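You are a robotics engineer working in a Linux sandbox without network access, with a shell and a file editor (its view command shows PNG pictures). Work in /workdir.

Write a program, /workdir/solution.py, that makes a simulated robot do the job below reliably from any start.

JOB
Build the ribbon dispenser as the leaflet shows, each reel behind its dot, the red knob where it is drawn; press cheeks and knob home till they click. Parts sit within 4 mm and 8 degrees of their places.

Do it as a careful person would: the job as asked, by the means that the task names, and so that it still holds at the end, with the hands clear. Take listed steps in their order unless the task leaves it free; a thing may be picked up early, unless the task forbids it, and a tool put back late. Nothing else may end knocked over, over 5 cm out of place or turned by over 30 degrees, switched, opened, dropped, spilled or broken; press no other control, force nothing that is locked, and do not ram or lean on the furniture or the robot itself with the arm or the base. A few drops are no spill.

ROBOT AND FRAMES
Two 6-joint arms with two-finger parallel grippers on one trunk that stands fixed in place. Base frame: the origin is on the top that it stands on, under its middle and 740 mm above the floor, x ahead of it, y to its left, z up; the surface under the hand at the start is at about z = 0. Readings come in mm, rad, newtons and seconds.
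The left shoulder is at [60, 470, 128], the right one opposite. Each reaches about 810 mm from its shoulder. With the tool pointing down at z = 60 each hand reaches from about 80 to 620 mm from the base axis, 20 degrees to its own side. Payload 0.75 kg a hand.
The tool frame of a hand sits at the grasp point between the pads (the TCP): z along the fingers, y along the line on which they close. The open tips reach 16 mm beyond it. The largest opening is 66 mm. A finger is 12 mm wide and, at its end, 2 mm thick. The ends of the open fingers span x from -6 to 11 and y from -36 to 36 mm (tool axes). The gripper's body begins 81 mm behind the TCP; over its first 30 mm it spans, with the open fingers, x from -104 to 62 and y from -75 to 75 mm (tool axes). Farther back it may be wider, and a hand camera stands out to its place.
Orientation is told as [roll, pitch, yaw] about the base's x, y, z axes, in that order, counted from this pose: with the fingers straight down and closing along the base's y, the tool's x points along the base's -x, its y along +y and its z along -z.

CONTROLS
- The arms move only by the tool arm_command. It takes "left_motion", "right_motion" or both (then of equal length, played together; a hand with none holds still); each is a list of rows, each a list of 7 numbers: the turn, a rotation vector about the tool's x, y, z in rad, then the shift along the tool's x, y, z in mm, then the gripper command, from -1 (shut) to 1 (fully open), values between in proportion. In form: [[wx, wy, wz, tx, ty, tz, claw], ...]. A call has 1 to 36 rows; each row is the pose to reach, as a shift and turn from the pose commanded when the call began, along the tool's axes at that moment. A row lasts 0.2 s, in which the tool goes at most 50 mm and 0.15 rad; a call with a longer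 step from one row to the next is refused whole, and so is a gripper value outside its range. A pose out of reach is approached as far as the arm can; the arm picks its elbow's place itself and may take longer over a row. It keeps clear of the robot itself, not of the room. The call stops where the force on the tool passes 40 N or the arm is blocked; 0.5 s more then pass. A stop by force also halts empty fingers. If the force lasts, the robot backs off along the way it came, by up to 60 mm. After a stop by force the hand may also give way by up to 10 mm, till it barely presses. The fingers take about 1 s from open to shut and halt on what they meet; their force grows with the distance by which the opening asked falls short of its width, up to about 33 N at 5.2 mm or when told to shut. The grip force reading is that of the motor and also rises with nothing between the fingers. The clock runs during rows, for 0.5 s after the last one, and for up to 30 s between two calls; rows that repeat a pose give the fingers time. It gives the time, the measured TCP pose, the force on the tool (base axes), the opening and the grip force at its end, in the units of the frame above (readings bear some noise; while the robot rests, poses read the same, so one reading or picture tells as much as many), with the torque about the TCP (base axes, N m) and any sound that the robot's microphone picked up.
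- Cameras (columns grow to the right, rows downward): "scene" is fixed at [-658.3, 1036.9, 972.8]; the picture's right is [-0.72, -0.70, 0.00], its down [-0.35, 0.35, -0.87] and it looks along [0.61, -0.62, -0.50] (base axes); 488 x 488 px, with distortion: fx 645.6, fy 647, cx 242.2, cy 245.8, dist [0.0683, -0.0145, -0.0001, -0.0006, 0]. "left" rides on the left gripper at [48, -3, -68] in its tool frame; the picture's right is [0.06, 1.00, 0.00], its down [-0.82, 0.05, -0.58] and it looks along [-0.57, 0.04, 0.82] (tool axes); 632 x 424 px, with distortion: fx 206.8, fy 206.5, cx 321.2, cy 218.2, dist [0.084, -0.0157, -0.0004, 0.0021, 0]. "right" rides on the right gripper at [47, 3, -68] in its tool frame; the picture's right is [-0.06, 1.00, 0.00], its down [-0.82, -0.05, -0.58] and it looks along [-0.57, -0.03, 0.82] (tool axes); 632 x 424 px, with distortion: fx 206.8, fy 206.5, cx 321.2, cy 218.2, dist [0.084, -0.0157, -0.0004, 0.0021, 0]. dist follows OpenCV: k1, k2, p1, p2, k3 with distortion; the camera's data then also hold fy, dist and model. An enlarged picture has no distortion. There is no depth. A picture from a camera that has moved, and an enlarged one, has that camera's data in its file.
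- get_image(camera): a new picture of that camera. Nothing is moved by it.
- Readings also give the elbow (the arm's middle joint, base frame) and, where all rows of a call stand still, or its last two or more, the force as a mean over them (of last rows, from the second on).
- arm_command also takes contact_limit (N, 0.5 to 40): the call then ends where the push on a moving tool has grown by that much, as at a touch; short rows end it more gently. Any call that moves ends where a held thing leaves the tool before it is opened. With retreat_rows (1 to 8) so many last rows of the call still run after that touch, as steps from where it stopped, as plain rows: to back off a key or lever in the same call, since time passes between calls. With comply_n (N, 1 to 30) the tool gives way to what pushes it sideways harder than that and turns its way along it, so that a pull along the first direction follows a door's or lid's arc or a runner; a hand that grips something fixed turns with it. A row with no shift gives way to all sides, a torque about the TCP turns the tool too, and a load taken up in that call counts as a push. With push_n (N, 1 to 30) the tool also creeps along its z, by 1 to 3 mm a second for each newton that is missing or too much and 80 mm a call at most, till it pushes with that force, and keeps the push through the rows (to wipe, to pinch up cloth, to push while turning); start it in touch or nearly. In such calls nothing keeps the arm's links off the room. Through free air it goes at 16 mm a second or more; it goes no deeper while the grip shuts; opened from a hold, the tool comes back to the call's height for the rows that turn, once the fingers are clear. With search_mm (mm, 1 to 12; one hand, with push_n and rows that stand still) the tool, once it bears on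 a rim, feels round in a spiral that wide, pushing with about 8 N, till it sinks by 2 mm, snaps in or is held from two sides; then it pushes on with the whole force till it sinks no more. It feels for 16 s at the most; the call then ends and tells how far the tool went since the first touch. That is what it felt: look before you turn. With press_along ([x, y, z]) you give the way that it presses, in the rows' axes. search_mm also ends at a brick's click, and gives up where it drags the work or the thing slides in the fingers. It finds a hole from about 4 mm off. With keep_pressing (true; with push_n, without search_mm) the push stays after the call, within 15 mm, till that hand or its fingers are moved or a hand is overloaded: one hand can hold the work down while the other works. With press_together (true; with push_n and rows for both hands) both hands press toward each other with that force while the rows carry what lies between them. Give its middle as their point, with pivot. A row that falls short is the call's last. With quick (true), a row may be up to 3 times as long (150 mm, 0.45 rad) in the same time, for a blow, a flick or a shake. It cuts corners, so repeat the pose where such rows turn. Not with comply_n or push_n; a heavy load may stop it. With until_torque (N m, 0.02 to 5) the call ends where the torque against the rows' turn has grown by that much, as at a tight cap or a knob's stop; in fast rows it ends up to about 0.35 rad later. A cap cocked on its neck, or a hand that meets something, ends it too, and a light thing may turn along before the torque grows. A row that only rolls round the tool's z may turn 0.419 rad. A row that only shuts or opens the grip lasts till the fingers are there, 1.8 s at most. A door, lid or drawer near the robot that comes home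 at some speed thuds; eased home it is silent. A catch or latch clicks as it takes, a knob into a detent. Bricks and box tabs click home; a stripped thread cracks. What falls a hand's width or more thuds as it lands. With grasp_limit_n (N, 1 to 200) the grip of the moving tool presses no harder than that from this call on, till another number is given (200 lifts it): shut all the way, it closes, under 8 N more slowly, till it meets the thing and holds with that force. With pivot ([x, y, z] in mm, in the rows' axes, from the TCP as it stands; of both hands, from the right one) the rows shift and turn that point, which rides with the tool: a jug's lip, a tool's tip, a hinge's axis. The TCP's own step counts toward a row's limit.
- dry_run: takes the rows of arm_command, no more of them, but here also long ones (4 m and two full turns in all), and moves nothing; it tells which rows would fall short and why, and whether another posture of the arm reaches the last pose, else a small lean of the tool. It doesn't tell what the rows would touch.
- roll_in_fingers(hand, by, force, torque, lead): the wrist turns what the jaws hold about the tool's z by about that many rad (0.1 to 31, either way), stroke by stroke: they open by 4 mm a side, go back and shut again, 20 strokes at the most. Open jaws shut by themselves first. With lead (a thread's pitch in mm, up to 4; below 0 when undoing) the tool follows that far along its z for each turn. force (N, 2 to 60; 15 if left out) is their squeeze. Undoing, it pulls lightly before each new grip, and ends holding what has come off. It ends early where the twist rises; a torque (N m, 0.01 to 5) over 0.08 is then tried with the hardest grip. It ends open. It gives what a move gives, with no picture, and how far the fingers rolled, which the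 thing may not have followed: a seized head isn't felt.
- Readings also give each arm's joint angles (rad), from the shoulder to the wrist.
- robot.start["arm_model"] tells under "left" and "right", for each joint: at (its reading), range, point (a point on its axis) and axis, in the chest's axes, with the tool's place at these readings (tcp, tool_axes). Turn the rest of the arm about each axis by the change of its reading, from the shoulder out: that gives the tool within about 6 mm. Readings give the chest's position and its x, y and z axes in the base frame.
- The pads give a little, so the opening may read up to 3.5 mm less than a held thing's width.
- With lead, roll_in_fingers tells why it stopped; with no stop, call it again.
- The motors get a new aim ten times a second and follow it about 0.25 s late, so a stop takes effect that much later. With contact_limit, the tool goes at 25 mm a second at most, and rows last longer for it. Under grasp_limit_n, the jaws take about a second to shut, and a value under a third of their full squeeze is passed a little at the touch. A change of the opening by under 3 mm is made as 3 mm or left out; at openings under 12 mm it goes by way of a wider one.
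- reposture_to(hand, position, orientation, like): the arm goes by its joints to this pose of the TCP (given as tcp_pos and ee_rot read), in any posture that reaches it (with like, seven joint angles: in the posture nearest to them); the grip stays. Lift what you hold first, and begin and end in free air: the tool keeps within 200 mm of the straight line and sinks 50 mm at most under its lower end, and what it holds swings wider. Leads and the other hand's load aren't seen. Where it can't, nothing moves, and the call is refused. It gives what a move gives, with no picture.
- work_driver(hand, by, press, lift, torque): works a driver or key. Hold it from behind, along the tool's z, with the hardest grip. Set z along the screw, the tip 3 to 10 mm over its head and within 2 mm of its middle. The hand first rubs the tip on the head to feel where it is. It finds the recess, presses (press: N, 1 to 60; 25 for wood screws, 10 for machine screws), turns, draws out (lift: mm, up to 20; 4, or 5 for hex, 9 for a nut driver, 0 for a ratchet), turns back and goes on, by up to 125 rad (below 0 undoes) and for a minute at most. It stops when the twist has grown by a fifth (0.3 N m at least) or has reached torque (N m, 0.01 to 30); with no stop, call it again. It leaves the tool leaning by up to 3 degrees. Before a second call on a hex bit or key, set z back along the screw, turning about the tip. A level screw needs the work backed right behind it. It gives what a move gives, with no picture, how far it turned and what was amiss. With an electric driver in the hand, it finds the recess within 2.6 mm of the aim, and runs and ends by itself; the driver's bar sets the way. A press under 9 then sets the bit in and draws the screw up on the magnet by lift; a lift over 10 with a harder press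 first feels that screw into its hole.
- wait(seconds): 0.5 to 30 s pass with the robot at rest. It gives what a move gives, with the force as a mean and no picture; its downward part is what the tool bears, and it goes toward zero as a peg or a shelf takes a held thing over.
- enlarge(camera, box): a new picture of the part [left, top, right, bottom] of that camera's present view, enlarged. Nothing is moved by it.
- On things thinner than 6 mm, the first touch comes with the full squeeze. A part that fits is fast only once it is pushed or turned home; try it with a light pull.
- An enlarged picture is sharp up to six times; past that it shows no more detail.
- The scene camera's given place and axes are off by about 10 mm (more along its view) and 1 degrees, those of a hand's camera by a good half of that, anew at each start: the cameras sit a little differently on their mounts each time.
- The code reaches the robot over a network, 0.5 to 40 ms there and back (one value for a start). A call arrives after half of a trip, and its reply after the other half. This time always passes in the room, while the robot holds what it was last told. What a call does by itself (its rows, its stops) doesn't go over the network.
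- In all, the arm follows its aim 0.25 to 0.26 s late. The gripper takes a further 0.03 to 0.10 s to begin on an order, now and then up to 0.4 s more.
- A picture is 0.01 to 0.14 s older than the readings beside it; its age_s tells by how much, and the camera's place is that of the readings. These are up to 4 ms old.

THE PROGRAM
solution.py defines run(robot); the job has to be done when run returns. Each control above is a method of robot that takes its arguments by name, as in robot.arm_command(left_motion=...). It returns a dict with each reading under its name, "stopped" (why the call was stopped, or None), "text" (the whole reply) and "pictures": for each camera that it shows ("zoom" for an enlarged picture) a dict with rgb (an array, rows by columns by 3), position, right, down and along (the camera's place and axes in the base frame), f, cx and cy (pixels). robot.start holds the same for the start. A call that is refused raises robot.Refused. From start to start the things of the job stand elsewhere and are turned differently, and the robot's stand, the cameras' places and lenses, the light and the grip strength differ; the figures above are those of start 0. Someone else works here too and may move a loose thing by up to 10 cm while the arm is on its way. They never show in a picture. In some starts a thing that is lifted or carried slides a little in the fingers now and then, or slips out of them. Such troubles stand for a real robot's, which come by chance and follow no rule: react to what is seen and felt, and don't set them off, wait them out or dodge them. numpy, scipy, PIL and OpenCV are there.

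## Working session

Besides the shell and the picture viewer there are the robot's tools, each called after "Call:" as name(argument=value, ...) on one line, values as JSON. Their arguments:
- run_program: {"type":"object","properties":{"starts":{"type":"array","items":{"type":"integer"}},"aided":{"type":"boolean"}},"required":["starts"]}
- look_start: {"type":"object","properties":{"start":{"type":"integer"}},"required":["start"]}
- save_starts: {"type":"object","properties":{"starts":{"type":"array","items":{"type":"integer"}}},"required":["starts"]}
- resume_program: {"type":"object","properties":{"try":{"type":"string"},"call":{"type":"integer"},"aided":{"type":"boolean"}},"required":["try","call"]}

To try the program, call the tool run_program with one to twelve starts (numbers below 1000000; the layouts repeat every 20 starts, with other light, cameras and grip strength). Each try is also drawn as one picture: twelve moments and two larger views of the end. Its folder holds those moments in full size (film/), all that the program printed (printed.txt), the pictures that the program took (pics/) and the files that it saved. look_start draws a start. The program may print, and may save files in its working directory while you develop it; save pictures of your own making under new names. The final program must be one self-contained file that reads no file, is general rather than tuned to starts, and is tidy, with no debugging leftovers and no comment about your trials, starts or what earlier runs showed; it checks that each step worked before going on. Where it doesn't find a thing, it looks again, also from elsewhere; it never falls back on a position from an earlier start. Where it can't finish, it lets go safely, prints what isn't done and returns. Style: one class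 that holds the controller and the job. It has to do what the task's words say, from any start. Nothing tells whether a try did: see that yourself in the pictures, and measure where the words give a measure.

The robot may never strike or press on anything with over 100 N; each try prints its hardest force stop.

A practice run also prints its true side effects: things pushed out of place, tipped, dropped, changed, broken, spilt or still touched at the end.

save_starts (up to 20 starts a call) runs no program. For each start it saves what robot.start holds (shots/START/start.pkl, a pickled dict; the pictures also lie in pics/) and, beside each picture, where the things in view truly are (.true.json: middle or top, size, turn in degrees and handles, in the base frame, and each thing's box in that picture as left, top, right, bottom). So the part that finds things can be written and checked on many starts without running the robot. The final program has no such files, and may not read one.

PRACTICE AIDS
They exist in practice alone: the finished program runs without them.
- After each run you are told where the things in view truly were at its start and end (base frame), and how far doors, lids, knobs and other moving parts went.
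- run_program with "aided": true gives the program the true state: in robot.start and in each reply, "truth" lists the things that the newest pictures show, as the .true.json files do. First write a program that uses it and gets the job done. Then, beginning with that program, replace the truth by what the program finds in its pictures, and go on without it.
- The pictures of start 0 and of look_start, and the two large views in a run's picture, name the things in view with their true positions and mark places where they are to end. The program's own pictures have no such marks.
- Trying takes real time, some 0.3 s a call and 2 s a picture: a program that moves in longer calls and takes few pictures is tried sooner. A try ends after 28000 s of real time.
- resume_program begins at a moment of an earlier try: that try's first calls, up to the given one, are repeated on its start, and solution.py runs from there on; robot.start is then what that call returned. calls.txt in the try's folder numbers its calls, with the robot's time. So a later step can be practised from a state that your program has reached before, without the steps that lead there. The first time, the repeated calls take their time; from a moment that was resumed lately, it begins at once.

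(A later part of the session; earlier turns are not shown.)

```bash
cd /workdir/dev && sed -n 520,700p job.py; cat devtail.py e5.py; cat shapes.py; cat grips.py
```

```text
    def ease_off(self, *arms):
        self.lean(*[(arm, self.hand(arm), np.zeros(3)) for arm in arms])

    def fit_knob(self, part):
        arm, seat = self.fetch(part, 35 * EX + 15 * EZ)
        helper, clicks = self.other(arm), self.clicks
        self.hover_at_end(helper, -1)
        if not any(self.slide_knob(arm, shifted(seat, (0, y, z))) for y, z in ((-0.5, 1), (-0.5, 3), (-0.5, -1), (1.5, 1), (-2.5, 1))):
            raise Setback('the knob does not go onto the rod')
        part.placed, part.unclicked = True, self.clicks == clicks
        self.let_go(arm, 16)
        self.back_off(helper)
        if not part.unclicked:
            self.inspect()

    def slide_knob(self, arm, seat):
        """Slides the knob onto the rod, against the other hand and no harder than the grip can bear.
        Returns whether it is on."""
        helper, clicks, way = self.other(arm), self.clicks, self.base[:3, 0]
        self.bring(arm, shifted(seat, 19 * EX), 0.8)
        self.touch_end(helper, -1)
        self.base_touched()
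        for out in (14, 10):
            self.creep(arm, self.holding(arm, shifted(seat, out * EX)))
        for force in (2, 6, 10):
            went = self.lean((arm, self.holding(arm, shifted(seat, max(3.0, out - 3.5) * EX)), -force * way),
                             (helper, self.base @ self.backing(-1), force * way))
            log('knob', force, tw(seat, self.held_at(arm)), arm.force, tw(self.backing(-1), inv(self.base) @ self.hand(helper)), helper.force)
            out, *aside = (self.held_at(arm) - seat)[:3, 3]
            gap = out - (inv(self.base) @ self.hand(helper) - self.backing(-1))[0, 3]
            if self.clicks > clicks or not went or np.hypot(*aside) > 7:
                break
        self.ease_off(arm, helper)
        self.move(helper, shifted(self.hand(helper), -10 * way))
        if self.clicks > clicks or gap < 7.5 and np.hypot(*aside) < 4:
            return True
        self.move(arm, shifted(self.hand(arm), (22 - (self.held_at(arm) - seat)[0, 3]) * way), step=8)
        return False

    def press_knob(self, part):
        """Presses knob and rod together between the backs of both hands' fingers."""
        ends = min([list(zip(self.arms, sides)) for sides in ((-1, 1), (1, -1))],
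                   key=lambda ends: sum(self.strain(arm, self.base @ self.backing(side)) for arm, side in ends))
        for step in (self.hover_at_end, self.touch_end):
            for arm, side in sorted(ends, key=lambda end: end[1]):
                step(arm, side)
        clicks, way = self.clicks, self.base[:3, 0]
        self.base_touched()
        for force in range(4, 42, 4):
            went = self.lean(*[(arm, self.base @ self.backing(side), -side * force * way) for arm, side in ends])
            misses = np.array([(inv(self.base) @ self.hand(arm) - self.backing(side))[:3, 3] for arm, side in ends])
            gap = sum(side * miss[0] for (_, side), miss in zip(ends, misses))
            log('squeeze', force, round(gap, 1), misses[0], misses[1], self.left.force, self.right.force)
            pressed = min(abs(arm.force @ way) for arm in self.arms)
            part.unclicked = self.clicks == clicks and not (pressed > 30 and gap < 6.5)
            if not part.unclicked or not went or np.abs(misses).max() > 8:
                break
        self.ease_off(*self.arms)
        for arm, side in ends:
            self.move(arm, shifted(self.hand(arm), 12 * side * way), shifted(self.hand(arm), 20 * side * way + 70 * EZ))
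            arm.opening = OPEN
        if part.unclicked:
            raise Setback('the knob has not clicked')
        self.inspect()

    # ------------------------------------------------------------ the whole job

    def choose_station(self):
        """Picks the place to build in, between the rack and the board, and marks what the hands keep off."""
        self.survey(self.reels, 4)
        rack = np.clip(np.median([reel.T[1, 3] for reel in self.reels if reel.T is not None] or [-290]), -300, -130)
        self.station = flat(240, 0.6 * rack + 84, 0, -90 * DEG)
        self.limits = [body(Record(solids=[solid]), np.eye(4)) for solid in
                       (block(350, 520, -500, 500, -9, 26), block(190, 520, rack + 595, 900, -9, 118))]

    def get_clear(self, arm):
        """Takes a hand away from the work, with what it still holds."""
        if arm.held and not self.gripping(arm):
            arm.held.part.near, arm.held = self.hand(arm)[:3, 3], None
        if arm.held and arm.held.part is self.rod and self.threaded(self.hand(arm) @ arm.held.T) > 0:
            for out in np.arange((self.rod.seat - self.held_at(arm))[0, 3] + 20, ROD_LENGTH + 40, 20):
                seat = frame(self.rod.seat[:3, 3], axes_with_z(EX, self.held_at(arm)[:3, 0]))
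                self.creep(arm, self.holding(arm, shifted(seat, -out * EX)))
        if self.hand(arm)[2, 3] < 100:
            if arm.held:
                self.retreat(arm, 50 * EZ)
            else:
                self.open_to(arm, min(arm.width + 12, OPEN))
                self.back_off(arm)
        if not arm.held and arm.opening < OPEN:
            self.open_to(arm, OPEN)

    def recover(self):
        """Gets both hands clear after a setback, and finds out how things stand."""
        for arm in self.arms:
            self.get_clear(arm)
        for part in self.parts:
            if part.T is not None:
                part.near, part.T = part.T[:3, 3], None
        if self.base is not None:
            self.base_touched()
            self.find_base()
        for arm in self.arms:
            if arm.held:
                arm.held.setbacks += 1
                if arm.held.setbacks > 1:
                    self.put_aside(arm)
        if self.station is not None:
            self.inspect()

    def undone(self):
        return [part for part in self.parts if part.unclicked or not part.placed]

    def next_step(self):
        """Does the next thing that the job needs."""
        if self.station is None:
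            self.get_ready()
            self.choose_station()
        if self.off_station() > (40 if self.cheeks[0].placed else 20):
            for arm in self.arms:
                self.put_aside(arm)
            self.shift_base()
        for arm in self.arms:
            if self.views_of_base(arm) < 6:
                self.learn_arm(arm)
        part = self.undone()[0]
        for arm in self.arms:
            if arm.held and arm.held.part is not part:
                self.put_aside(arm)
        if part.form is CHEEK:
            self.press_cheek(part) if part.placed else self.fit_cheek(part)
        elif part.form is REEL:
            self.fit_reel(part)
        elif part.form is ROD:
            self.fit_rod(part)
        else:
            self.press_knob(part) if part.placed else self.fit_knob(part)

    def build(self):
        """Does the job step by step. After a setback it gets clear, looks how things stand and goes on."""
        setbacks, shaken = 0, False
        for _ in range(60):
            try:
                if shaken:
                    self.recover()
                shaken = False
                if not self.undone() or setbacks > MOST_SETBACKS:
                    break
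                self.next_step()
            except Setback as setback:
                print('Setback: %s.' % setback)
                log('SETBACK', setback)
                setbacks, shaken = setbacks + 1, True
                if setbacks > MOST_SETBACKS + 2:
                    break
        self.finish()

    def finish(self):
        """Puts down what the hands still hold, takes them clear and tells what is not done."""
        for step in (self.get_clear, self.put_aside, self.park):
            for arm in self.arms:
                try:
                    step(arm)
                except Setback as setback:
                    print('Setback: %s.' % setback)
        missing = [part.name + (' (not clicked home)' if part.placed else '') for part in self.undone()]
        print('Not done: %s.' % ', '.join(missing) if missing else 'The ribbon dispenser is built.')

#<<
import pickle as _pk, time as _time, os as _os, sys as _sys, copy as _copy, traceback as _tb
np.set_printoptions(precision=2,suppress=True,linewidth=220)
_OUT=open('out.txt','w'); _N=[0,0]; _TRUTH=[None]; _J=[None]
def log(*a): print(f'[{_N[0]}]',*a,file=_OUT,flush=True)
def tw(A,B): return twist_between(A,B)*[57.3,57.3,57.3,1,1,1]
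def ps(T): return f'({T[0,3]:.1f},{T[1,3]:.1f},{T[2,3]:.1f}) z{np.round(T[:3,2],3)} yaw {heading(T[:3,0])/DEG:.1f}'
class _Rob:
    def __init__(s,r): s.r=r; s.start=r.start; s.Refused=r.Refused
    def __getattr__(s,n):
        f=getattr(s.r,n)
        def g(**k):
            _N[0]+=1
            if _N[0]>900: raise RuntimeError('too long')
            rep=f(**k)
            if rep.get('truth'): _TRUTH[0]=rep['truth']
            ex=[l for l in rep['text'].split('\n') if l.strip() and 'joints allow' not in l and not l.startswith(('time_s','left_','right_','chest','stops so far'))]
            if n not in('enlarge','get_image') and (ex or rep['stopped']): log('   >>',n,{a:b for a,b in k.items() if 'motion' not in a},rep['stopped'],' | '.join(ex)[:500])
            return rep
        return g
_fit=fit
def _draw(view,groups,blur):
    im=view.rgb.copy()
    for e in groups:
        if e.view is not view: continue
        pts,gap,tr,sd=misfit(e,blur); uv=project(view,pts)
        for (u,v),t in zip(uv,tr): cv2.circle(im,(int(u*8),int(v*8)),8,(0,255,255) if t>.5 else (255,0,255),-1,cv2.LINE_AA,3)
    return im
def _name(f):
    for n in('BASE','CHEEK','REEL','KNOB','ROD','FINGER_OUTLINE','BOARD'):
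        if globals().get(n) is f: return n
    return '?'
def fit(views,things,others=(),blurs=(3.0,1.5,0.7,0.35)):
    g=_fit(views,things,others,blurs); _N[1]+=1
    s=' '.join(f'{_name(t.form)} {t.match:.2f}/{t.seen}' for t in things); who=_sys._getframe(1).f_code.co_name
    if len(blurs)>1 or blurs[0]<1:
        im=np.hstack([_draw(v,g,blurs[-1]) for v in views]); cv2.putText(im,f'{_N[0]} {who} {s}',(4,14),0,.45,(0,255,255),1)
        cv2.imwrite(f'f{_N[0]:04d}_{_N[1]:04d}.jpg',im[...,::-1]); log('   fit',_N[1],who,s)
    return g
_look=Dispenser.look
def _lk(self,arm,*a,**k):
    v=_look(self,arm,*a,**k)
    _pk.dump(dict(rgb=v.rgb,f=v.f,centre=v.centre,dist=v.dist,hand=v.hand.T,lens=arm.lens,width=arm.width,arm=arm.name,q=v.q,truth=_TRUTH[0],base=self.base,held=[(a.held.part.name,self.hand(a)@a.held.T) for a in self.arms if a.held],placed=[p.name for p in self.parts if p.placed],who=_sys._getframe(1).f_code.co_name),open(f'v{_N[0]:04d}.pkl','wb'))
    return v
Dispenser.look=_lk
def _trace(name,show=None):
    f=getattr(Dispenser,name)
    def g(self,*a,**k):
        lab=' '.join(getattr(x,'name','') for x in a if isinstance(x,Record))
        if show is None: log('>',name,lab)
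        try: r=f(self,*a,**k)
        except Setback as e: log('  !!',name,lab,e); raise
        if show: log('<',name,lab,show(self,r,*a))
        return r
    setattr(Dispenser,name,g)
def truth(name): return [t for t in (_TRUTH[0] or []) if name in t['name']]
_trace('sight_base',lambda s,r,arm,*a:f'{r} '+(ps(s.base)+f' rest {len(s.rests)} misfit {s.sightings[-1].misfit:.1f} off {arm.errors[:6]/DEG}' if r else ''))
_trace('locate_lens',lambda s,r,arm:f'{r} {tw(arm.mount,arm.lens)}')
_trace('settle',lambda s,r,arm,T,*a:f'{r:.2f} {tw(T,s.hand(arm))}')
_trace('open_to',lambda s,r,arm,*a:f'{a} -> {arm.width} grip {s.reply[arm.name+"_grip_force"]}')
for _n in('shift_base','grip_base','slide_base','find_base','learn_arm'): _trace(_n)

_play=Dispenser.play; _PL=open('play.pkl','wb')
def _pl(self,*courses,**k):
    pre=[(a.q.copy(),a.bias.copy(),a.opening) for a,_ in courses]
    r=_play(self,*courses,**k)
    for (a,c),p in zip(courses,pre):
        _pk.dump(dict(n=_N[0],arm=a.name,q0=p[0],bias=p[1],course=np.array(c),q=a.q.copy(),goal=getattr(a,'goal',None),force=a.force,moment=np.array(self.reply[a.name+'_moment']),Jn=forward(a.chain,a.q)[1],stopped=self.reply['stopped'],k=k,hand=self.hand(a),J=forward(a.true,a.q)[1],held=bool(a.held),who=_sys._getframe(2).f_code.co_name),_PL); _PL.flush()
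    return r
Dispenser.play=_pl

_SH={n:globals()[n] for n in('BASE','CHEEK','REEL','KNOB','ROD','FINGER','FINGER_OUTLINE','HOLDER')}
class _P(_pk.Pickler):
    def persistent_id(s,o):
        for n,f in _SH.items():
            if o is f: return n
class _U(_pk.Unpickler):
    def persistent_load(s,n): return _SH[n]
_ns=Dispenser.next_step
def _next(self):
    _P(open(f'state{_N[0]:04d}.pk','wb')).dump({k:v for k,v in vars(self).items() if k!='robot'}); log('STATE',[p.name for p in self.undone()][:1])
    return _ns(self)
Dispenser.next_step=_next
def resumed(robot,path):
    j=Dispenser.__new__(Dispenser); j.__dict__.update(_U(open(path,'rb')).load()); j.robot=_Rob(robot); _N[0]=int(path[-7:-3]); return j
#<<
for _n in('take','fetch','survey','spot','fit_cheek','fit_reel','fit_rod','fit_knob','let_go','bring','set_down','route','recover','put_aside'): _trace(_n)
_trace('resight',lambda s,r,arm,p:ps(p.T))
def run(robot):
    j=Dispenser(_Rob(robot))
    try: j.build()
    except Exception: log(_tb.format_exc()); print('FAILED')
from fit import *
#<<
# ---------------------------------------------------------------- the parts
# The base's frame lies in the middle of its underside, x towards the knob's end, the dots at -y.

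COLOURS = ('pink', 'yellow', 'teal', 'purple')
DECK, RAIL_TOP, MIDLINE, SLOT_X, SLOT_FLOOR = 20.2, 28.0, 3.5, 102.0, 8.0
POCKET_X = (-63.0, -21.0, 21.0, 63.0)
DOTS = np.array([(x, -36.3, DECK) for x in POCKET_X])
HOLE_HEIGHT, REEL_RADIUS, ROD_LENGTH, HEAD_LENGTH, KNOB_LENGTH = 40.0, 28.0, 228.0, 20.0, 21.0


def base_shape():
    edges = [rectangle(-120, 120, -48.5, 48.5, DECK, (-1, -1, 0), gap=4),
             rectangle(-120, 120, -48.5, 48.5, 7.7, DARKER, 0.5, 6)]
    edges += [line((x, y, 8), (x, y, DECK - 1), (x / 120, y / 48.5, 0), weight=0.5) for x in (-120, 120) for y in (-48.5, 48.5)]
    solids = [block(-120, 120, -48.5, 48.5, 0, DECK)]
    for side in (-1, 1):
        edges.append(rectangle(side * SLOT_X - 5.4, side * SLOT_X + 5.4, -21.8, 28.8, DECK, LIGHTER, gap=2.6))
        y0, y1 = sorted((MIDLINE + side * 20.6, MIDLINE + side * 26.9))
        edges.append(rectangle(-77.9, 77.9, y0, y1, RAIL_TOP, weight=0.4, gap=4.4))
        solids.append(block(-77.9, 77.9, y0, y1, 20, RAIL_TOP))
    for dot, step in zip(DOTS, [(-0.5, -1, 0), (-1, 0, -1), (0, 1, 1), (0, 0, 1)]):
        edges.append(arc(dot, 7.5, 20, step, 1.5))
        for side in (-1, 1):
            x0, x1 = sorted((dot[0] + side * 12.3, dot[0] + side * 15.1))
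            edges += [line((x0, -13.5, RAIL_TOP), (x0, 20.5, RAIL_TOP), -EX, DARKER, 0.3, 4.4),
                      line((x1, -13.5, RAIL_TOP), (x1, 20.5, RAIL_TOP), EX, DARKER, 0.3, 4.4)]
            solids.append(block(x0, x1, -17, 24, 20, RAIL_TOP))
    return shape(edges, solids)


def cheek_shape():
    """Upright on its foot, its faces across x."""
    a = np.linspace(0, np.pi, 17)
    rim = [(25, 0)] + list(zip(25 * np.cos(a), 39.5 + 22.1 * np.sin(a))) + [(-25, 0), (25, 0)]
    edges = []
    for x in (-5.0, 5.0):
        edges.append(arc(np.array([x, 0, 39.7]), 5.9, 18, u=EY, v=EZ))
        edges += [line((x, *p), (x, *q), (x / 5, q[1] - p[1], p[0] - q[0]), gap=2.4) for p, q in zip(rim, rim[1:])]
    edges += [line((-5, y, 0), (5, y, 0), -EZ, gap=1.2) for y in (-25, 25)]
    return shape(edges, [solid([(x, *p) for x in (-5, 5) for p in rim], 0.15)],
                 [barrel((-5, 0, 39.5), 10 * EX, 25 * EY, 22.1 * EZ, gap=1.2)])


def reel_shape():
    """About its middle, its axis along z."""
    edges = [arc(EZ * side * z, r, n) for side in (-1, 1) for z, r, n in ((11, 28, 48), (9.35, 28, 48), (11, 8.6, 18))]
    solids = [drum((-11, 25.5), (11, 25.5)), drum((-11, 28), (-9.35, 28)), drum((11, 28), (9.35, 28))]
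    return shape(edges, solids, [round_wall(-8, 8, 25.5)])


def knob_shape():
    """Its mouth at the origin, its closed end towards z."""
    edges = [arc(0 * EZ, 12, 28), arc(0 * EZ, 5.4, 18, LIGHTER), arc(16.5 * EZ, 12, 28), arc(KNOB_LENGTH * EZ, 9, 24)]
    return shape(edges, [drum((0, 12), (16.5, 12), (KNOB_LENGTH, 9))], [round_wall(1, 15, 12)])


def rod_shape():
    """The shoulder of its head at the origin, its tip towards z."""
    edges = [arc(0 * EZ, 11, 28), arc((2 - HEAD_LENGTH) * EZ, 11, 28), arc(-HEAD_LENGTH * EZ, 9, 24),
             arc(ROD_LENGTH * EZ, 2.5, 10), arc((ROD_LENGTH - 4) * EZ, 5, 12)]
    solids = [drum((0, 11), (2 - HEAD_LENGTH, 11), (-HEAD_LENGTH, 9)),
              drum((0, 5), (ROD_LENGTH - 4, 5), (ROD_LENGTH, 2.5))]
    return shape(edges, solids, [round_wall(-16, -1, 11), round_wall(2, ROD_LENGTH - 5, 5, 0.5)])


def finger_shapes():
    """One finger in tool axes, its pad at y = 0: its outline, and the room that it hides."""
    back, front, outer = np.array([-1.2, 0, 16]), np.array([8.7, 0, 16]), np.array([8.7, 1.5, 16])
    edges = [line(back, front, EZ, LIGHTER, 2, 1.1), line(back, (-14.2, 3.5, -20.8), -EX, LIGHTER, 1, 1.5),
             line(outer, (14.4, 13.3, -11.6), EX + EY, LIGHTER, 1, 1.1)]
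    wedge = [(x, y, 17) for x in (-2, 9.7) for y in (-0.3, 2.5)]
    wedge += [(-28, 4, -60), (26, 0, -60), (-28, 35, -60), (26, 37, -60)]
    knuckle = [(x, y, z) for x in (0, 28) for y in (1, 26) for z in (-36, -70)]
    return shape(edges, []), shape(edges, [solid(wedge, 0), solid(knuckle, 0)])


BASE, CHEEK, REEL, KNOB, ROD = base_shape(), cheek_shape(), reel_shape(), knob_shape(), rod_shape()
FINGER_OUTLINE, FINGER = finger_shapes()
HOLDER = Record(solids=[block(5, 11, -25, 25, 0, 11), block(-11, -5, -25, 25, 0, 11)])    # hides a cheek's foot
SPAN = Record(solids=[block(-112, 112, MIDLINE - 33, MIDLINE + 33, 0, 80)])               # round cheeks and reels


def fingers(form, width, hand):
    return [body(form, np.diag([1.0, side, 1, 1]) @ frame((0, width / 2, 0)), parent=hand) for side in (1, -1)]
from find import *
#<<
# ---------------------------------------------------------------- ways to hold the parts

PAD_X = 3.0


def grip(point, closing, approach, width, cost=0.0, depth=16.0):
    """A hold, in the part's frame, with the fingertips so deep past a point."""
    axes = np.column_stack([np.cross(closing, approach), closing, approach])
    return Record(T=frame(point - axes @ [PAD_X, 0, 16 - depth], axes), width=width, cost=cost)


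def slant(straight, aside, degrees):
    return straight * np.cos(degrees * DEG) + aside * np.sin(degrees * DEG)


def grips(form):
    if form is CHEEK:
        return ([grip(33 * EZ, EY, slant(-EZ, EX, p), 50, 1.5 * (p < 0), 12) for p in (-12, 0, 12, 25, 40)]
                + [grip(38 * EZ, EX, slant(-EZ, EY, p), 10, 3) for p in range(-40, 41, 20)]
                + [grip(31 * EZ, EY, slant(-EZ, EX, p), 50, 2, 0) for p in (35, 45, 55)]
                + [grip(25 * EZ, EY, slant(-EZ, EX, p), 50, 2, 3) for p in (-90, 90)])
    if form is REEL:
        return ([grip(19 * EX, EZ, -EX, 22)]
                + [grip(6 * EZ, EY, slant(-EZ, EX, p), 56, 2, 12) for p in (-55, -45, -35, 0, 35, 45, 55)])
    if form is ROD:
        return [grip(-HEAD_LENGTH / 2 * EZ, -EY, slant(-EX, EZ, p), 22, abs(p - 20) / 20 + (depth < 12), depth)
                for p in (10, 20, 30) for depth in (12, 7)]
    return [grip(12 * EZ, EY, slant(-EZ, EX, p), 24, 0, 8 - abs(p) / 40)
            for p in (-135, -125, -90, -65, -45, -35, -15, 0, 15, 35, 45, 65, 90, 125, 135)]


def base_grips(loaded):
    """Holds of the base across its rails; they may slant while its pockets are empty."""
    return [grip(np.array([x, MIDLINE, DECK + 1 + abs(p) / 12]), side * EY, slant(-EZ, EX, p), 53.8, abs(x) / 12 + abs(p) / 12, 0)
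            for x in (0, -42, 42) for side in (-1, 1) for p in ((0,) if loaded else (0, -22, 22))]


def likenesses(form):
    """The turns that leave a part looking as it did."""
    spins = [frame(axes=turn(EZ * a * DEG)) for a in range(0, 360, 180 if form is CHEEK else 10)]
    return spins + [S @ frame(axes=turn(EX * np.pi)) for S in spins] * (form is REEL)


def finger_points(opening):
    """Points on the outside of both fingers, in tool axes."""
    points = []
    for back in (0, 6, 12, 20, 28, 38, 50, 64, 80):
        for x in np.linspace(-1.5 - 0.35 * back, 9 + 0.21 * back, 3):
            points += [(x, side * (opening / 2 + y), 16 - back) for side in (-1, 1) for y in (0, 2 + 0.42 * back)]
    return np.array(points)


def clearance(points, things):
    """How far the nearest of some points is from the things."""
    least = np.inf
    for thing in things:
        local = apply(inv(world(thing)), points)
        for planes in thing.form.solids:
            least = min(least, (local @ planes[:, :3].T + planes[:, 3]).max(axis=1).min())
    return least
```

```bash
cd /workdir/dev && cat geom.py fit.py; cat dv.py
```

```text
from types import SimpleNamespace as Record

import cv2
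import numpy as np
from scipy.spatial import ConvexHull
from scipy.spatial.transform import Rotation

EX, EY, EZ = np.eye(3)
DEG = np.pi / 180


# ---------------------------------------------------------------- rigid motions

def unit(v):
    v = np.asarray(v, float)
    return v / np.maximum(np.linalg.norm(v, axis=-1, keepdims=True), 1e-9)


def turn(vector):
    return Rotation.from_rotvec(np.asarray(vector, float)).as_matrix()


def turn_of(matrix):
    return Rotation.from_matrix(matrix[:3, :3]).as_rotvec()


def frame(place=(0, 0, 0), axes=None):
    T = np.eye(4)
    T[:3, 3] = place
    if axes is not None:
        T[:3, :3] = axes
    return T


def inv(T):
    return frame(-T[:3, :3].T @ T[:3, 3], T[:3, :3].T)


def apply(T, points):
    return np.asarray(points, float) @ T[:3, :3].T + T[:3, 3]


def nudged(T, twist):
    """T turned about its own origin by twist[:3] and shifted by twist[3:], in outer axes."""
    return frame(T[:3, 3] + twist[3:], turn(twist[:3]) @ T[:3, :3])


def shifted(T, shift):
    return frame(T[:3, 3] + shift, T[:3, :3])


def twist_between(A, B):
    """The twist that nudges A onto B."""
    return np.r_[turn_of(B[:3, :3] @ A[:3, :3].T), B[:3, 3] - A[:3, 3]]


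def flat(x, y, z, yaw):
    return frame((x, y, z), turn(EZ * yaw))


def heading(vector):
    return float(np.arctan2(vector[1], vector[0]))


def level(T):
    return flat(*T[:2, 3], 0, heading(T[:3, 0]))


def apart(A, B):
    """How far (mm) two poses lie apart on the table, a turn counted 150 mm from the middle."""
    return float(np.linalg.norm(twist_between(A, B) * [0, 0, 150, 1, 1, 0]))


def wrap(angle, period=2 * np.pi):
    return (angle + period / 2) % period - period / 2


def tool_axes(yaw=0.0, pitch=0.0, roll=0.0):
    return Rotation.from_euler('xyz', [roll, pitch, yaw]).as_matrix() @ np.diag([-1.0, 1, -1])


def axes_with_z(z, x_hint=EZ):
    z = unit(z)
    y = np.cross(z, x_hint)
    y = unit(y if np.linalg.norm(y) > 0.05 else np.cross(z, EX + 0.3 * EY))
    return np.column_stack([np.cross(y, z), y, z])
from geom import *
#<<
# ---------------------------------------------------------------- shapes
# A shape is a set of edge samples (place, tangent, outward side, expected colour step outward in
# Lab, weight), of round barrels whose outline depends on the view, and of convex
# solids that hide what lies behind them.

ANY_STEP = (0.0, 0.0, 0.0)
DARKER, LIGHTER = (-1.0, 0.0, 0.0), (1.0, 0.0, 0.0)


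def samples(points, tangent, outward, step=ANY_STEP, weight=1.0):
    points = np.atleast_2d(points)
    columns = [np.broadcast_to(np.asarray(c, float), points.shape) for c in (tangent, outward, step)]
    return np.hstack([points, *columns, np.full((len(points), 1), weight)])


def line(a, b, outward, step=ANY_STEP, weight=1.0, gap=3.0):
    a, b = np.array(a, float), np.array(b, float)
    n = max(2, int(np.linalg.norm(b - a) / gap))
    t = (np.arange(n)[:, None] + 0.7) / (n + 0.4)
    return samples(a + t * (b - a), unit(b - a), outward, step, weight)


def rectangle(x0, x1, y0, y1, z, step=ANY_STEP, weight=1.0, gap=3.0):
    return np.vstack([line((x0, y0, z), (x1, y0, z), -EY, step, weight, gap),
                      line((x0, y1, z), (x1, y1, z), EY, step, weight, gap),
                      line((x0, y0, z), (x0, y1, z), -EX, step, weight, gap),
                      line((x1, y0, z), (x1, y1, z), EX, step, weight, gap)])


def arc(centre, radius, n, step=ANY_STEP, weight=1.0, u=EX, v=EY, span=2 * np.pi):
    a = (np.arange(n)[:, None] + 0.5) * span / n
    outward = np.cos(a) * u + np.sin(a) * v
    return samples(centre + radius * outward, np.cos(a) * v - np.sin(a) * u, outward, step, weight)


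def solid(points, shrink=0.3):
    planes = np.unique(np.round(ConvexHull(points).equations, 5), axis=0)
    return planes + [0, 0, 0, shrink]


def block(x0, x1, y0, y1, z0, z1):
    return solid([(x, y, z) for x in (x0, x1) for y in (y0, y1) for z in (z0, z1)])


def drum(*profile):
    a = np.arange(16) * np.pi / 8
    return solid([(r * np.cos(t), r * np.sin(t), z) for z, r in profile for t in a])


def barrel(start, axis, u, v, weight=1.0, gap=2.0):
    """A round wall from a point along an axis, with the half-axes u and v."""
    return frame(start, np.column_stack([u, v, axis])), weight, gap


def round_wall(z0, z1, radius, weight=1.0):
    return barrel(z0 * EZ, (z1 - z0) * EZ, radius * EX, radius * EY, weight)


def shape(edges, solids, barrels=()):
    edges = np.vstack(edges)
    return Record(edges=edges, solids=list(solids), barrels=list(barrels),
                  middle=(edges[:, :3].min(0) + edges[:, :3].max(0)) / 2)


def outline(form, eye):
    """All edge samples of a shape as seen from a point given in its own frame."""
    parts = [form.edges]
    for M, weight, gap in form.barrels:
        seen_from = apply(np.linalg.inv(M), eye)
        far = np.hypot(*seen_from[:2])
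        for side in (-1, 1) if far > 1.2 else ():
            a = heading(seen_from) + side * np.arccos(1 / far)
            out = np.array([np.cos(a), np.sin(a), 0])
            parts.append(line(apply(M, out), apply(M, out + EZ), unit(M[:3, :3] @ out), ANY_STEP, weight, gap))
    return np.vstack(parts)


def body(form, T, turn_sd=0.0, shift_sd=0.0, parent=None):
    """A shape at pose T (in its parent's frame), free to move by so much about and along the
    parent's axes."""
    sd = np.r_[np.broadcast_to(turn_sd, 3), np.broadcast_to(shift_sd, 3)].astype(float)
    return Record(form=form, T=T.copy(), prior=T.copy(), sd=sd, parent=parent, cov=np.diag(sd ** 2))


def world(thing):
    return thing.T if thing.parent is None else world(thing.parent) @ thing.T


def hidden(points, eye, things):
    """Which points lie behind a solid of one of the things."""
    out = np.zeros(len(points), bool)
    for thing in things:
        back = inv(world(thing))
        p, e = apply(back, points), apply(back, eye)
        for planes in thing.form.solids:
            start = p @ planes[:, :3].T + planes[:, 3]
            end = planes[:, :3] @ e + planes[:, 3]
            t = start / np.where(np.abs(start - end) < 1e-9, 1e-9, start - end)
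            enter = np.where(start > 0, np.where(end > 0, 2.0, t), 0.0).max(axis=1)
            leave = np.where((start <= 0) & (end > 0), t, 1.0).min(axis=1)
            out |= enter < leave
    return out


# ---------------------------------------------------------------- pictures

def camera_pose(picture):
    u, _, v = np.linalg.svd(np.column_stack([picture['right'], picture['down'], picture['along']]))
    return frame(picture['position'], u @ v)


def make_view(picture, camera):
    rgb = np.ascontiguousarray(picture['rgb'])
    lab = cv2.cvtColor(cv2.GaussianBlur(rgb.astype(np.float32) / 255, (0, 0), 0.8), cv2.COLOR_RGB2Lab)
    return Record(rgb=rgb, lab=lab, slopes={}, camera=camera, size=np.array(rgb.shape[1::-1]),
                  f=np.array([picture['f'], picture.get('fy', picture['f'])]),
                  centre=np.array([picture['cx'], picture['cy']]) - 0.5,
                  dist=np.array(picture.get('dist', np.zeros(5)), float))


def distort(xy, dist):
    x, y = xy[..., 0], xy[..., 1]
    r2 = np.minimum(x * x + y * y, 4.0)
    k = 1 + r2 * (dist[0] + r2 * (dist[1] + r2 * dist[4]))
    return np.stack([x * k + 2 * dist[2] * x * y + dist[3] * (r2 + 2 * x * x),
                     y * k + 2 * dist[3] * x * y + dist[2] * (r2 + 2 * y * y)], -1)


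def project(view, points):
    p = apply(inv(world(view.camera)), points)
    uv = distort(p[..., :2] / np.maximum(p[..., 2:], 1e-3), view.dist) * view.f + view.centre
    return np.where(p[..., 2:] > 5, uv, -1e4)


def rays(view, pixels):
    seen = (np.asarray(pixels, float) - view.centre) / view.f
    xy = seen.copy()
    for _ in range(12):
        xy += 0.8 * (seen - distort(xy, view.dist))
    return unit(np.concatenate([xy, np.ones_like(xy[..., :1])], -1)) @ world(view.camera)[:3, :3].T


def eye_of(view):
    return world(view.camera)[:3, 3]


def at_height(view, pixels, z):
    d, eye = rays(view, pixels), eye_of(view)
    return eye + d * (z - eye[2]) / np.minimum(d[..., 2:], -1e-3)


def inside(view, uv, margin=3):
    return np.all((uv >= margin) & (uv <= view.size - 1 - margin), axis=-1)


def colours_at(image, uv):
    uv = np.asarray(uv, np.float32)
    grid = uv.reshape(len(uv), -1, 2)
    out = cv2.remap(image, grid[..., 0], grid[..., 1], cv2.INTER_LINEAR, borderMode=cv2.BORDER_REPLICATE)
    return out.reshape(*uv.shape[:-1], -1)


# ---------------------------------------------------------------- fitting shapes to pictures

def visible_edges(view, thing, others):
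    T, eye = world(thing), eye_of(view)
    rows = outline(thing.form, apply(inv(T), eye))
    points = apply(T, rows[:, :3])
    uv = project(view, points)
    along = project(view, points + 0.2 * rows[:, 3:6] @ T[:3, :3].T) - uv
    scale = view.f[0] / np.linalg.norm(points - eye, axis=1)
    keep = inside(view, uv, 4) & (np.linalg.norm(along, axis=1) > 0.03 * scale)
    keep[keep] = ~hidden(points[keep], eye, [thing] + [o for o in others if o is not thing])
    rows, points, uv, along = rows[keep], points[keep], uv[keep], unit(along[keep])
    normal = along[:, ::-1] * [1, -1]
    outward = project(view, points + 0.2 * rows[:, 6:9] @ T[:3, :3].T) - uv
    normal *= np.where(np.sum(normal * outward, 1) < 0, -1, 1)[:, None]
    return Record(view=view, thing=thing, local=rows[:, :3], uv=uv, along=along, normal=normal,
                  step=rows[:, 9:12], weight=rows[:, 12], scale=scale[keep])


def edge_strength(edges, reach):
    """The colour step across each edge sample at every whole pixel within reach."""
    k = np.arange(-reach - 2, reach + 3)
    spread = np.clip(edges.scale * 0.6, 1.0, 3.0)[:, None, None, None]
    uv = (edges.uv[:, None, None] + k[None, :, None, None] * edges.normal[:, None, None]
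          + spread * np.array([-1, 0, 1])[None, None, :, None] * edges.along[:, None, None])
    profile = colours_at(edges.view.lab, uv).mean(axis=2)
    change = (profile[:, 2:] - profile[:, :-2]) / 2
    strength = np.linalg.norm(change, axis=2)
    agrees = np.einsum('nkc,nc->nk', change, edges.step) >= 0
    return strength * agrees * inside(edges.view, uv[:, 1:-1, 1], 1)


def find_candidates(edges, reach, count=5):
    """Adds the strongest colour steps near each sample: how far outward they lie, and how clear."""
    s = edge_strength(edges, reach)
    a, b, c = s[:, :-2], s[:, 1:-1], s[:, 2:]
    peak = np.where((b > a) & (b >= c) & (b > 0.5), b, 0.0)
    offset = np.arange(-reach, reach + 1) + np.clip((c - a) / np.maximum(2 * (2 * b - a - c), 1e-6), -0.5, 0.5)
    best = np.argsort(-peak, axis=1)[:, :count]
    edges.offset = np.take_along_axis(offset, best, 1)
    peak = np.take_along_axis(peak, best, 1)
    edges.clear = peak ** 2 / (peak ** 2 + 2.5 ** 2)


def lineage(thing):
    return [] if thing is None else [thing] + lineage(thing.parent)


def misfit(edges, blur):
    """Each sample's distance to the steps near it (pixels), and how much that counts."""
    points = apply(world(edges.thing), edges.local)
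    moved = np.sum((project(edges.view, points) - edges.uv) * edges.normal, 1)
    gap = edges.offset - moved[:, None]
    sd = np.hypot(blur * edges.scale, 0.6)
    belief = edges.clear * np.exp(-0.5 * (gap / sd[:, None]) ** 2)
    total = belief.sum(1)
    return points, (belief * gap).sum(1) / np.maximum(total, 1e-9), total / (total + 0.15), sd


def improve(groups, free, blur):
    """One Gauss-Newton step on the poses of all free bodies."""
    index = {id(thing): 6 * i for i, thing in enumerate(free)}
    sd = np.maximum(np.concatenate([thing.sd for thing in free]), 1e-6)
    H = np.diag(1 / sd ** 2)
    g = np.concatenate([twist_between(thing.T, thing.prior) for thing in free]) / sd ** 2
    for edges in groups:
        points, gap, trust, spread = misfit(edges, blur)
        here = project(edges.view, points)
        slope = np.stack([np.sum((project(edges.view, points + 0.05 * e) - here) * edges.normal, 1)
                          for e in np.eye(3)], 1) / 0.05
        J = np.zeros((len(points), len(g)))
        for sign, chain in ((1, lineage(edges.thing)), (-1, lineage(edges.view.camera))):
            for thing in chain:
                if id(thing) in index:
                    axes = np.eye(3) if thing.parent is None else world(thing.parent)[:3, :3]
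                    lever = np.cross(points - world(thing)[:3, 3], slope)
                    J[:, index[id(thing)]:index[id(thing)] + 6] += sign * np.hstack([lever @ axes, slope @ axes])
        w = edges.weight * trust / (2 * spread) ** 2
        H += J.T @ (J * w[:, None])
        g += J.T @ (w * gap)
    cov = np.linalg.inv(H * np.outer(sd, sd)) * np.outer(sd, sd)
    step = cov @ g
    for thing in free:
        i = index[id(thing)]
        thing.T = nudged(thing.T, step[i:i + 6])
        thing.cov = cov[i:i + 6, i:i + 6]


def fit(views, things, others=(), blurs=(3.0, 1.5, 0.7, 0.35)):
    """Moves the free bodies (things, cameras and their parents) till the shapes' edges lie on the
    pictures' edges. blurs are the misfits (mm) to allow for, stage by stage. Each thing gets
    'seen', its number of visible samples, and 'match', the share of them that found an edge."""
    chains = [b for t in list(things) + [v.camera for v in views] for b in lineage(t)]
    free = list({id(b): b for b in chains if b.sd.any()}.values())
    groups = []
    for blur in blurs:
        groups = [visible_edges(view, thing, list(things) + list(others)) for view in views for thing in things]
        groups = [edges for edges in groups if len(edges.uv)]
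        for edges in groups:
            find_candidates(edges, int(np.clip(3 * blur * edges.scale.max() + 3, 4, 60)), 8 if blur > 2 else 4)
        for _ in range(5 if free else 0):
            improve(groups, free, blur)
    for thing in things:
        trust = [misfit(edges, blurs[-1])[2] for edges in groups if edges.thing is thing]
        trust = np.concatenate(trust) if trust else np.zeros(0)
        thing.seen, thing.match = len(trust), float(np.mean(trust > 0.5)) if len(trust) else 0.0
    return groups


def edge_scores(view, edges, placed, soft):
    """How well each set of placed sample points (sets, samples, 3) lies on the picture's edges,
    blurred by about soft pixels."""
    soft = 1.4 ** round(np.log(soft) / np.log(1.4))
    if soft not in view.slopes:
        lab = cv2.GaussianBlur(view.lab, (0, 0), soft)
        view.slopes[soft] = [cv2.Sobel(lab, cv2.CV_32F, *d, scale=np.hypot(soft, 1.0) / 8) for d in ((1, 0), (0, 1))]
    uv = project(view, placed)
    gx, gy = (colours_at(slope, uv) for slope in view.slopes[soft])
    normal, tangent = edges.normal.astype(np.float32), edges.along.astype(np.float32)
    across = gx * normal[:, :1] + gy * normal[:, 1:]
    along = gx * tangent[:, :1] + gy * tangent[:, 1:]
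    strength = np.sqrt(np.einsum('tnc,tnc->tn', across, across)) - np.sqrt(np.einsum('tnc,tnc->tn', along, along))
    strength = np.maximum(strength, 0) * (np.einsum('tnc,nc->tn', across, edges.step) >= 0) * inside(view, uv, 1)
    return strength / (strength + 3.0) @ edges.weight


def grid(*spans):
    """All twists on a grid; a span is (reach, step) or None, for the three turns and three shifts."""
    ticks = [np.arange(-round(s[0] / s[1]), round(s[0] / s[1]) + 1) * s[1] if s else [0.0] for s in spans]
    return np.stack(np.meshgrid(*ticks, indexing='ij'), -1).reshape(-1, 6)


def search(view, things, mover, twists, others=(), blur=1.5):
    """Tries twists of one body (the thing, or else the camera), leaves it at the best and returns
    how well the edges lie then, from 0 to 1."""
    axes = np.eye(3) if mover.parent is None else world(mover.parent)[:3, :3]
    turns = Rotation.from_rotvec(twists[:, :3] @ axes.T).as_matrix()
    shifts, origin = twists[:, 3:] @ axes.T, world(mover)[:3, 3]
    total, count = np.zeros(len(twists)), 25.0
    for thing in things:
        edges = visible_edges(view, thing, list(things) + list(others))
        if not len(edges.uv):
            continue
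        thin = max(1, len(edges.uv) // 100)
        for name in ('local', 'normal', 'along', 'step', 'weight'):
            setattr(edges, name, getattr(edges, name)[::thin])
        points = apply(world(thing), edges.local) - origin
        if mover is view.camera:
            placed = (points - shifts[:, None]) @ turns
        else:
            placed = points @ turns.transpose(0, 2, 1) + shifts[:, None]
        total += thin * edge_scores(view, edges, placed + origin, max(0.8, blur * np.median(edges.scale) / 2))
        count += thin * edges.weight.sum()
    total *= 1 - 0.04 * np.linalg.norm(twists / np.maximum(np.abs(twists).max(0), 1e-9), axis=1)
    mover.T = nudged(mover.T, twists[np.argmax(total)])
    return total.max() / count
import sys; sys.path.insert(0,'/workdir/dev')
import pickle,glob,json,time
from ctl import *
from mont import mont
from viz import draw
np.set_printoptions(precision=2,suppress=True,linewidth=220)
def load(p):
    d=pickle.load(open(p,'rb')); hand=body(None,d['hand'])
    v=make_view(dict(rgb=d['rgb'],f=d['f'][0],fy=d['f'][1],cx=d['centre'][0]+.5,cy=d['centre'][1]+.5,dist=d['dist']),body(None,d['lens'],parent=hand))
    v.hand=hand; v.fingers=fingers(FINGER,d['width'],hand); v.d=d; return v
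```

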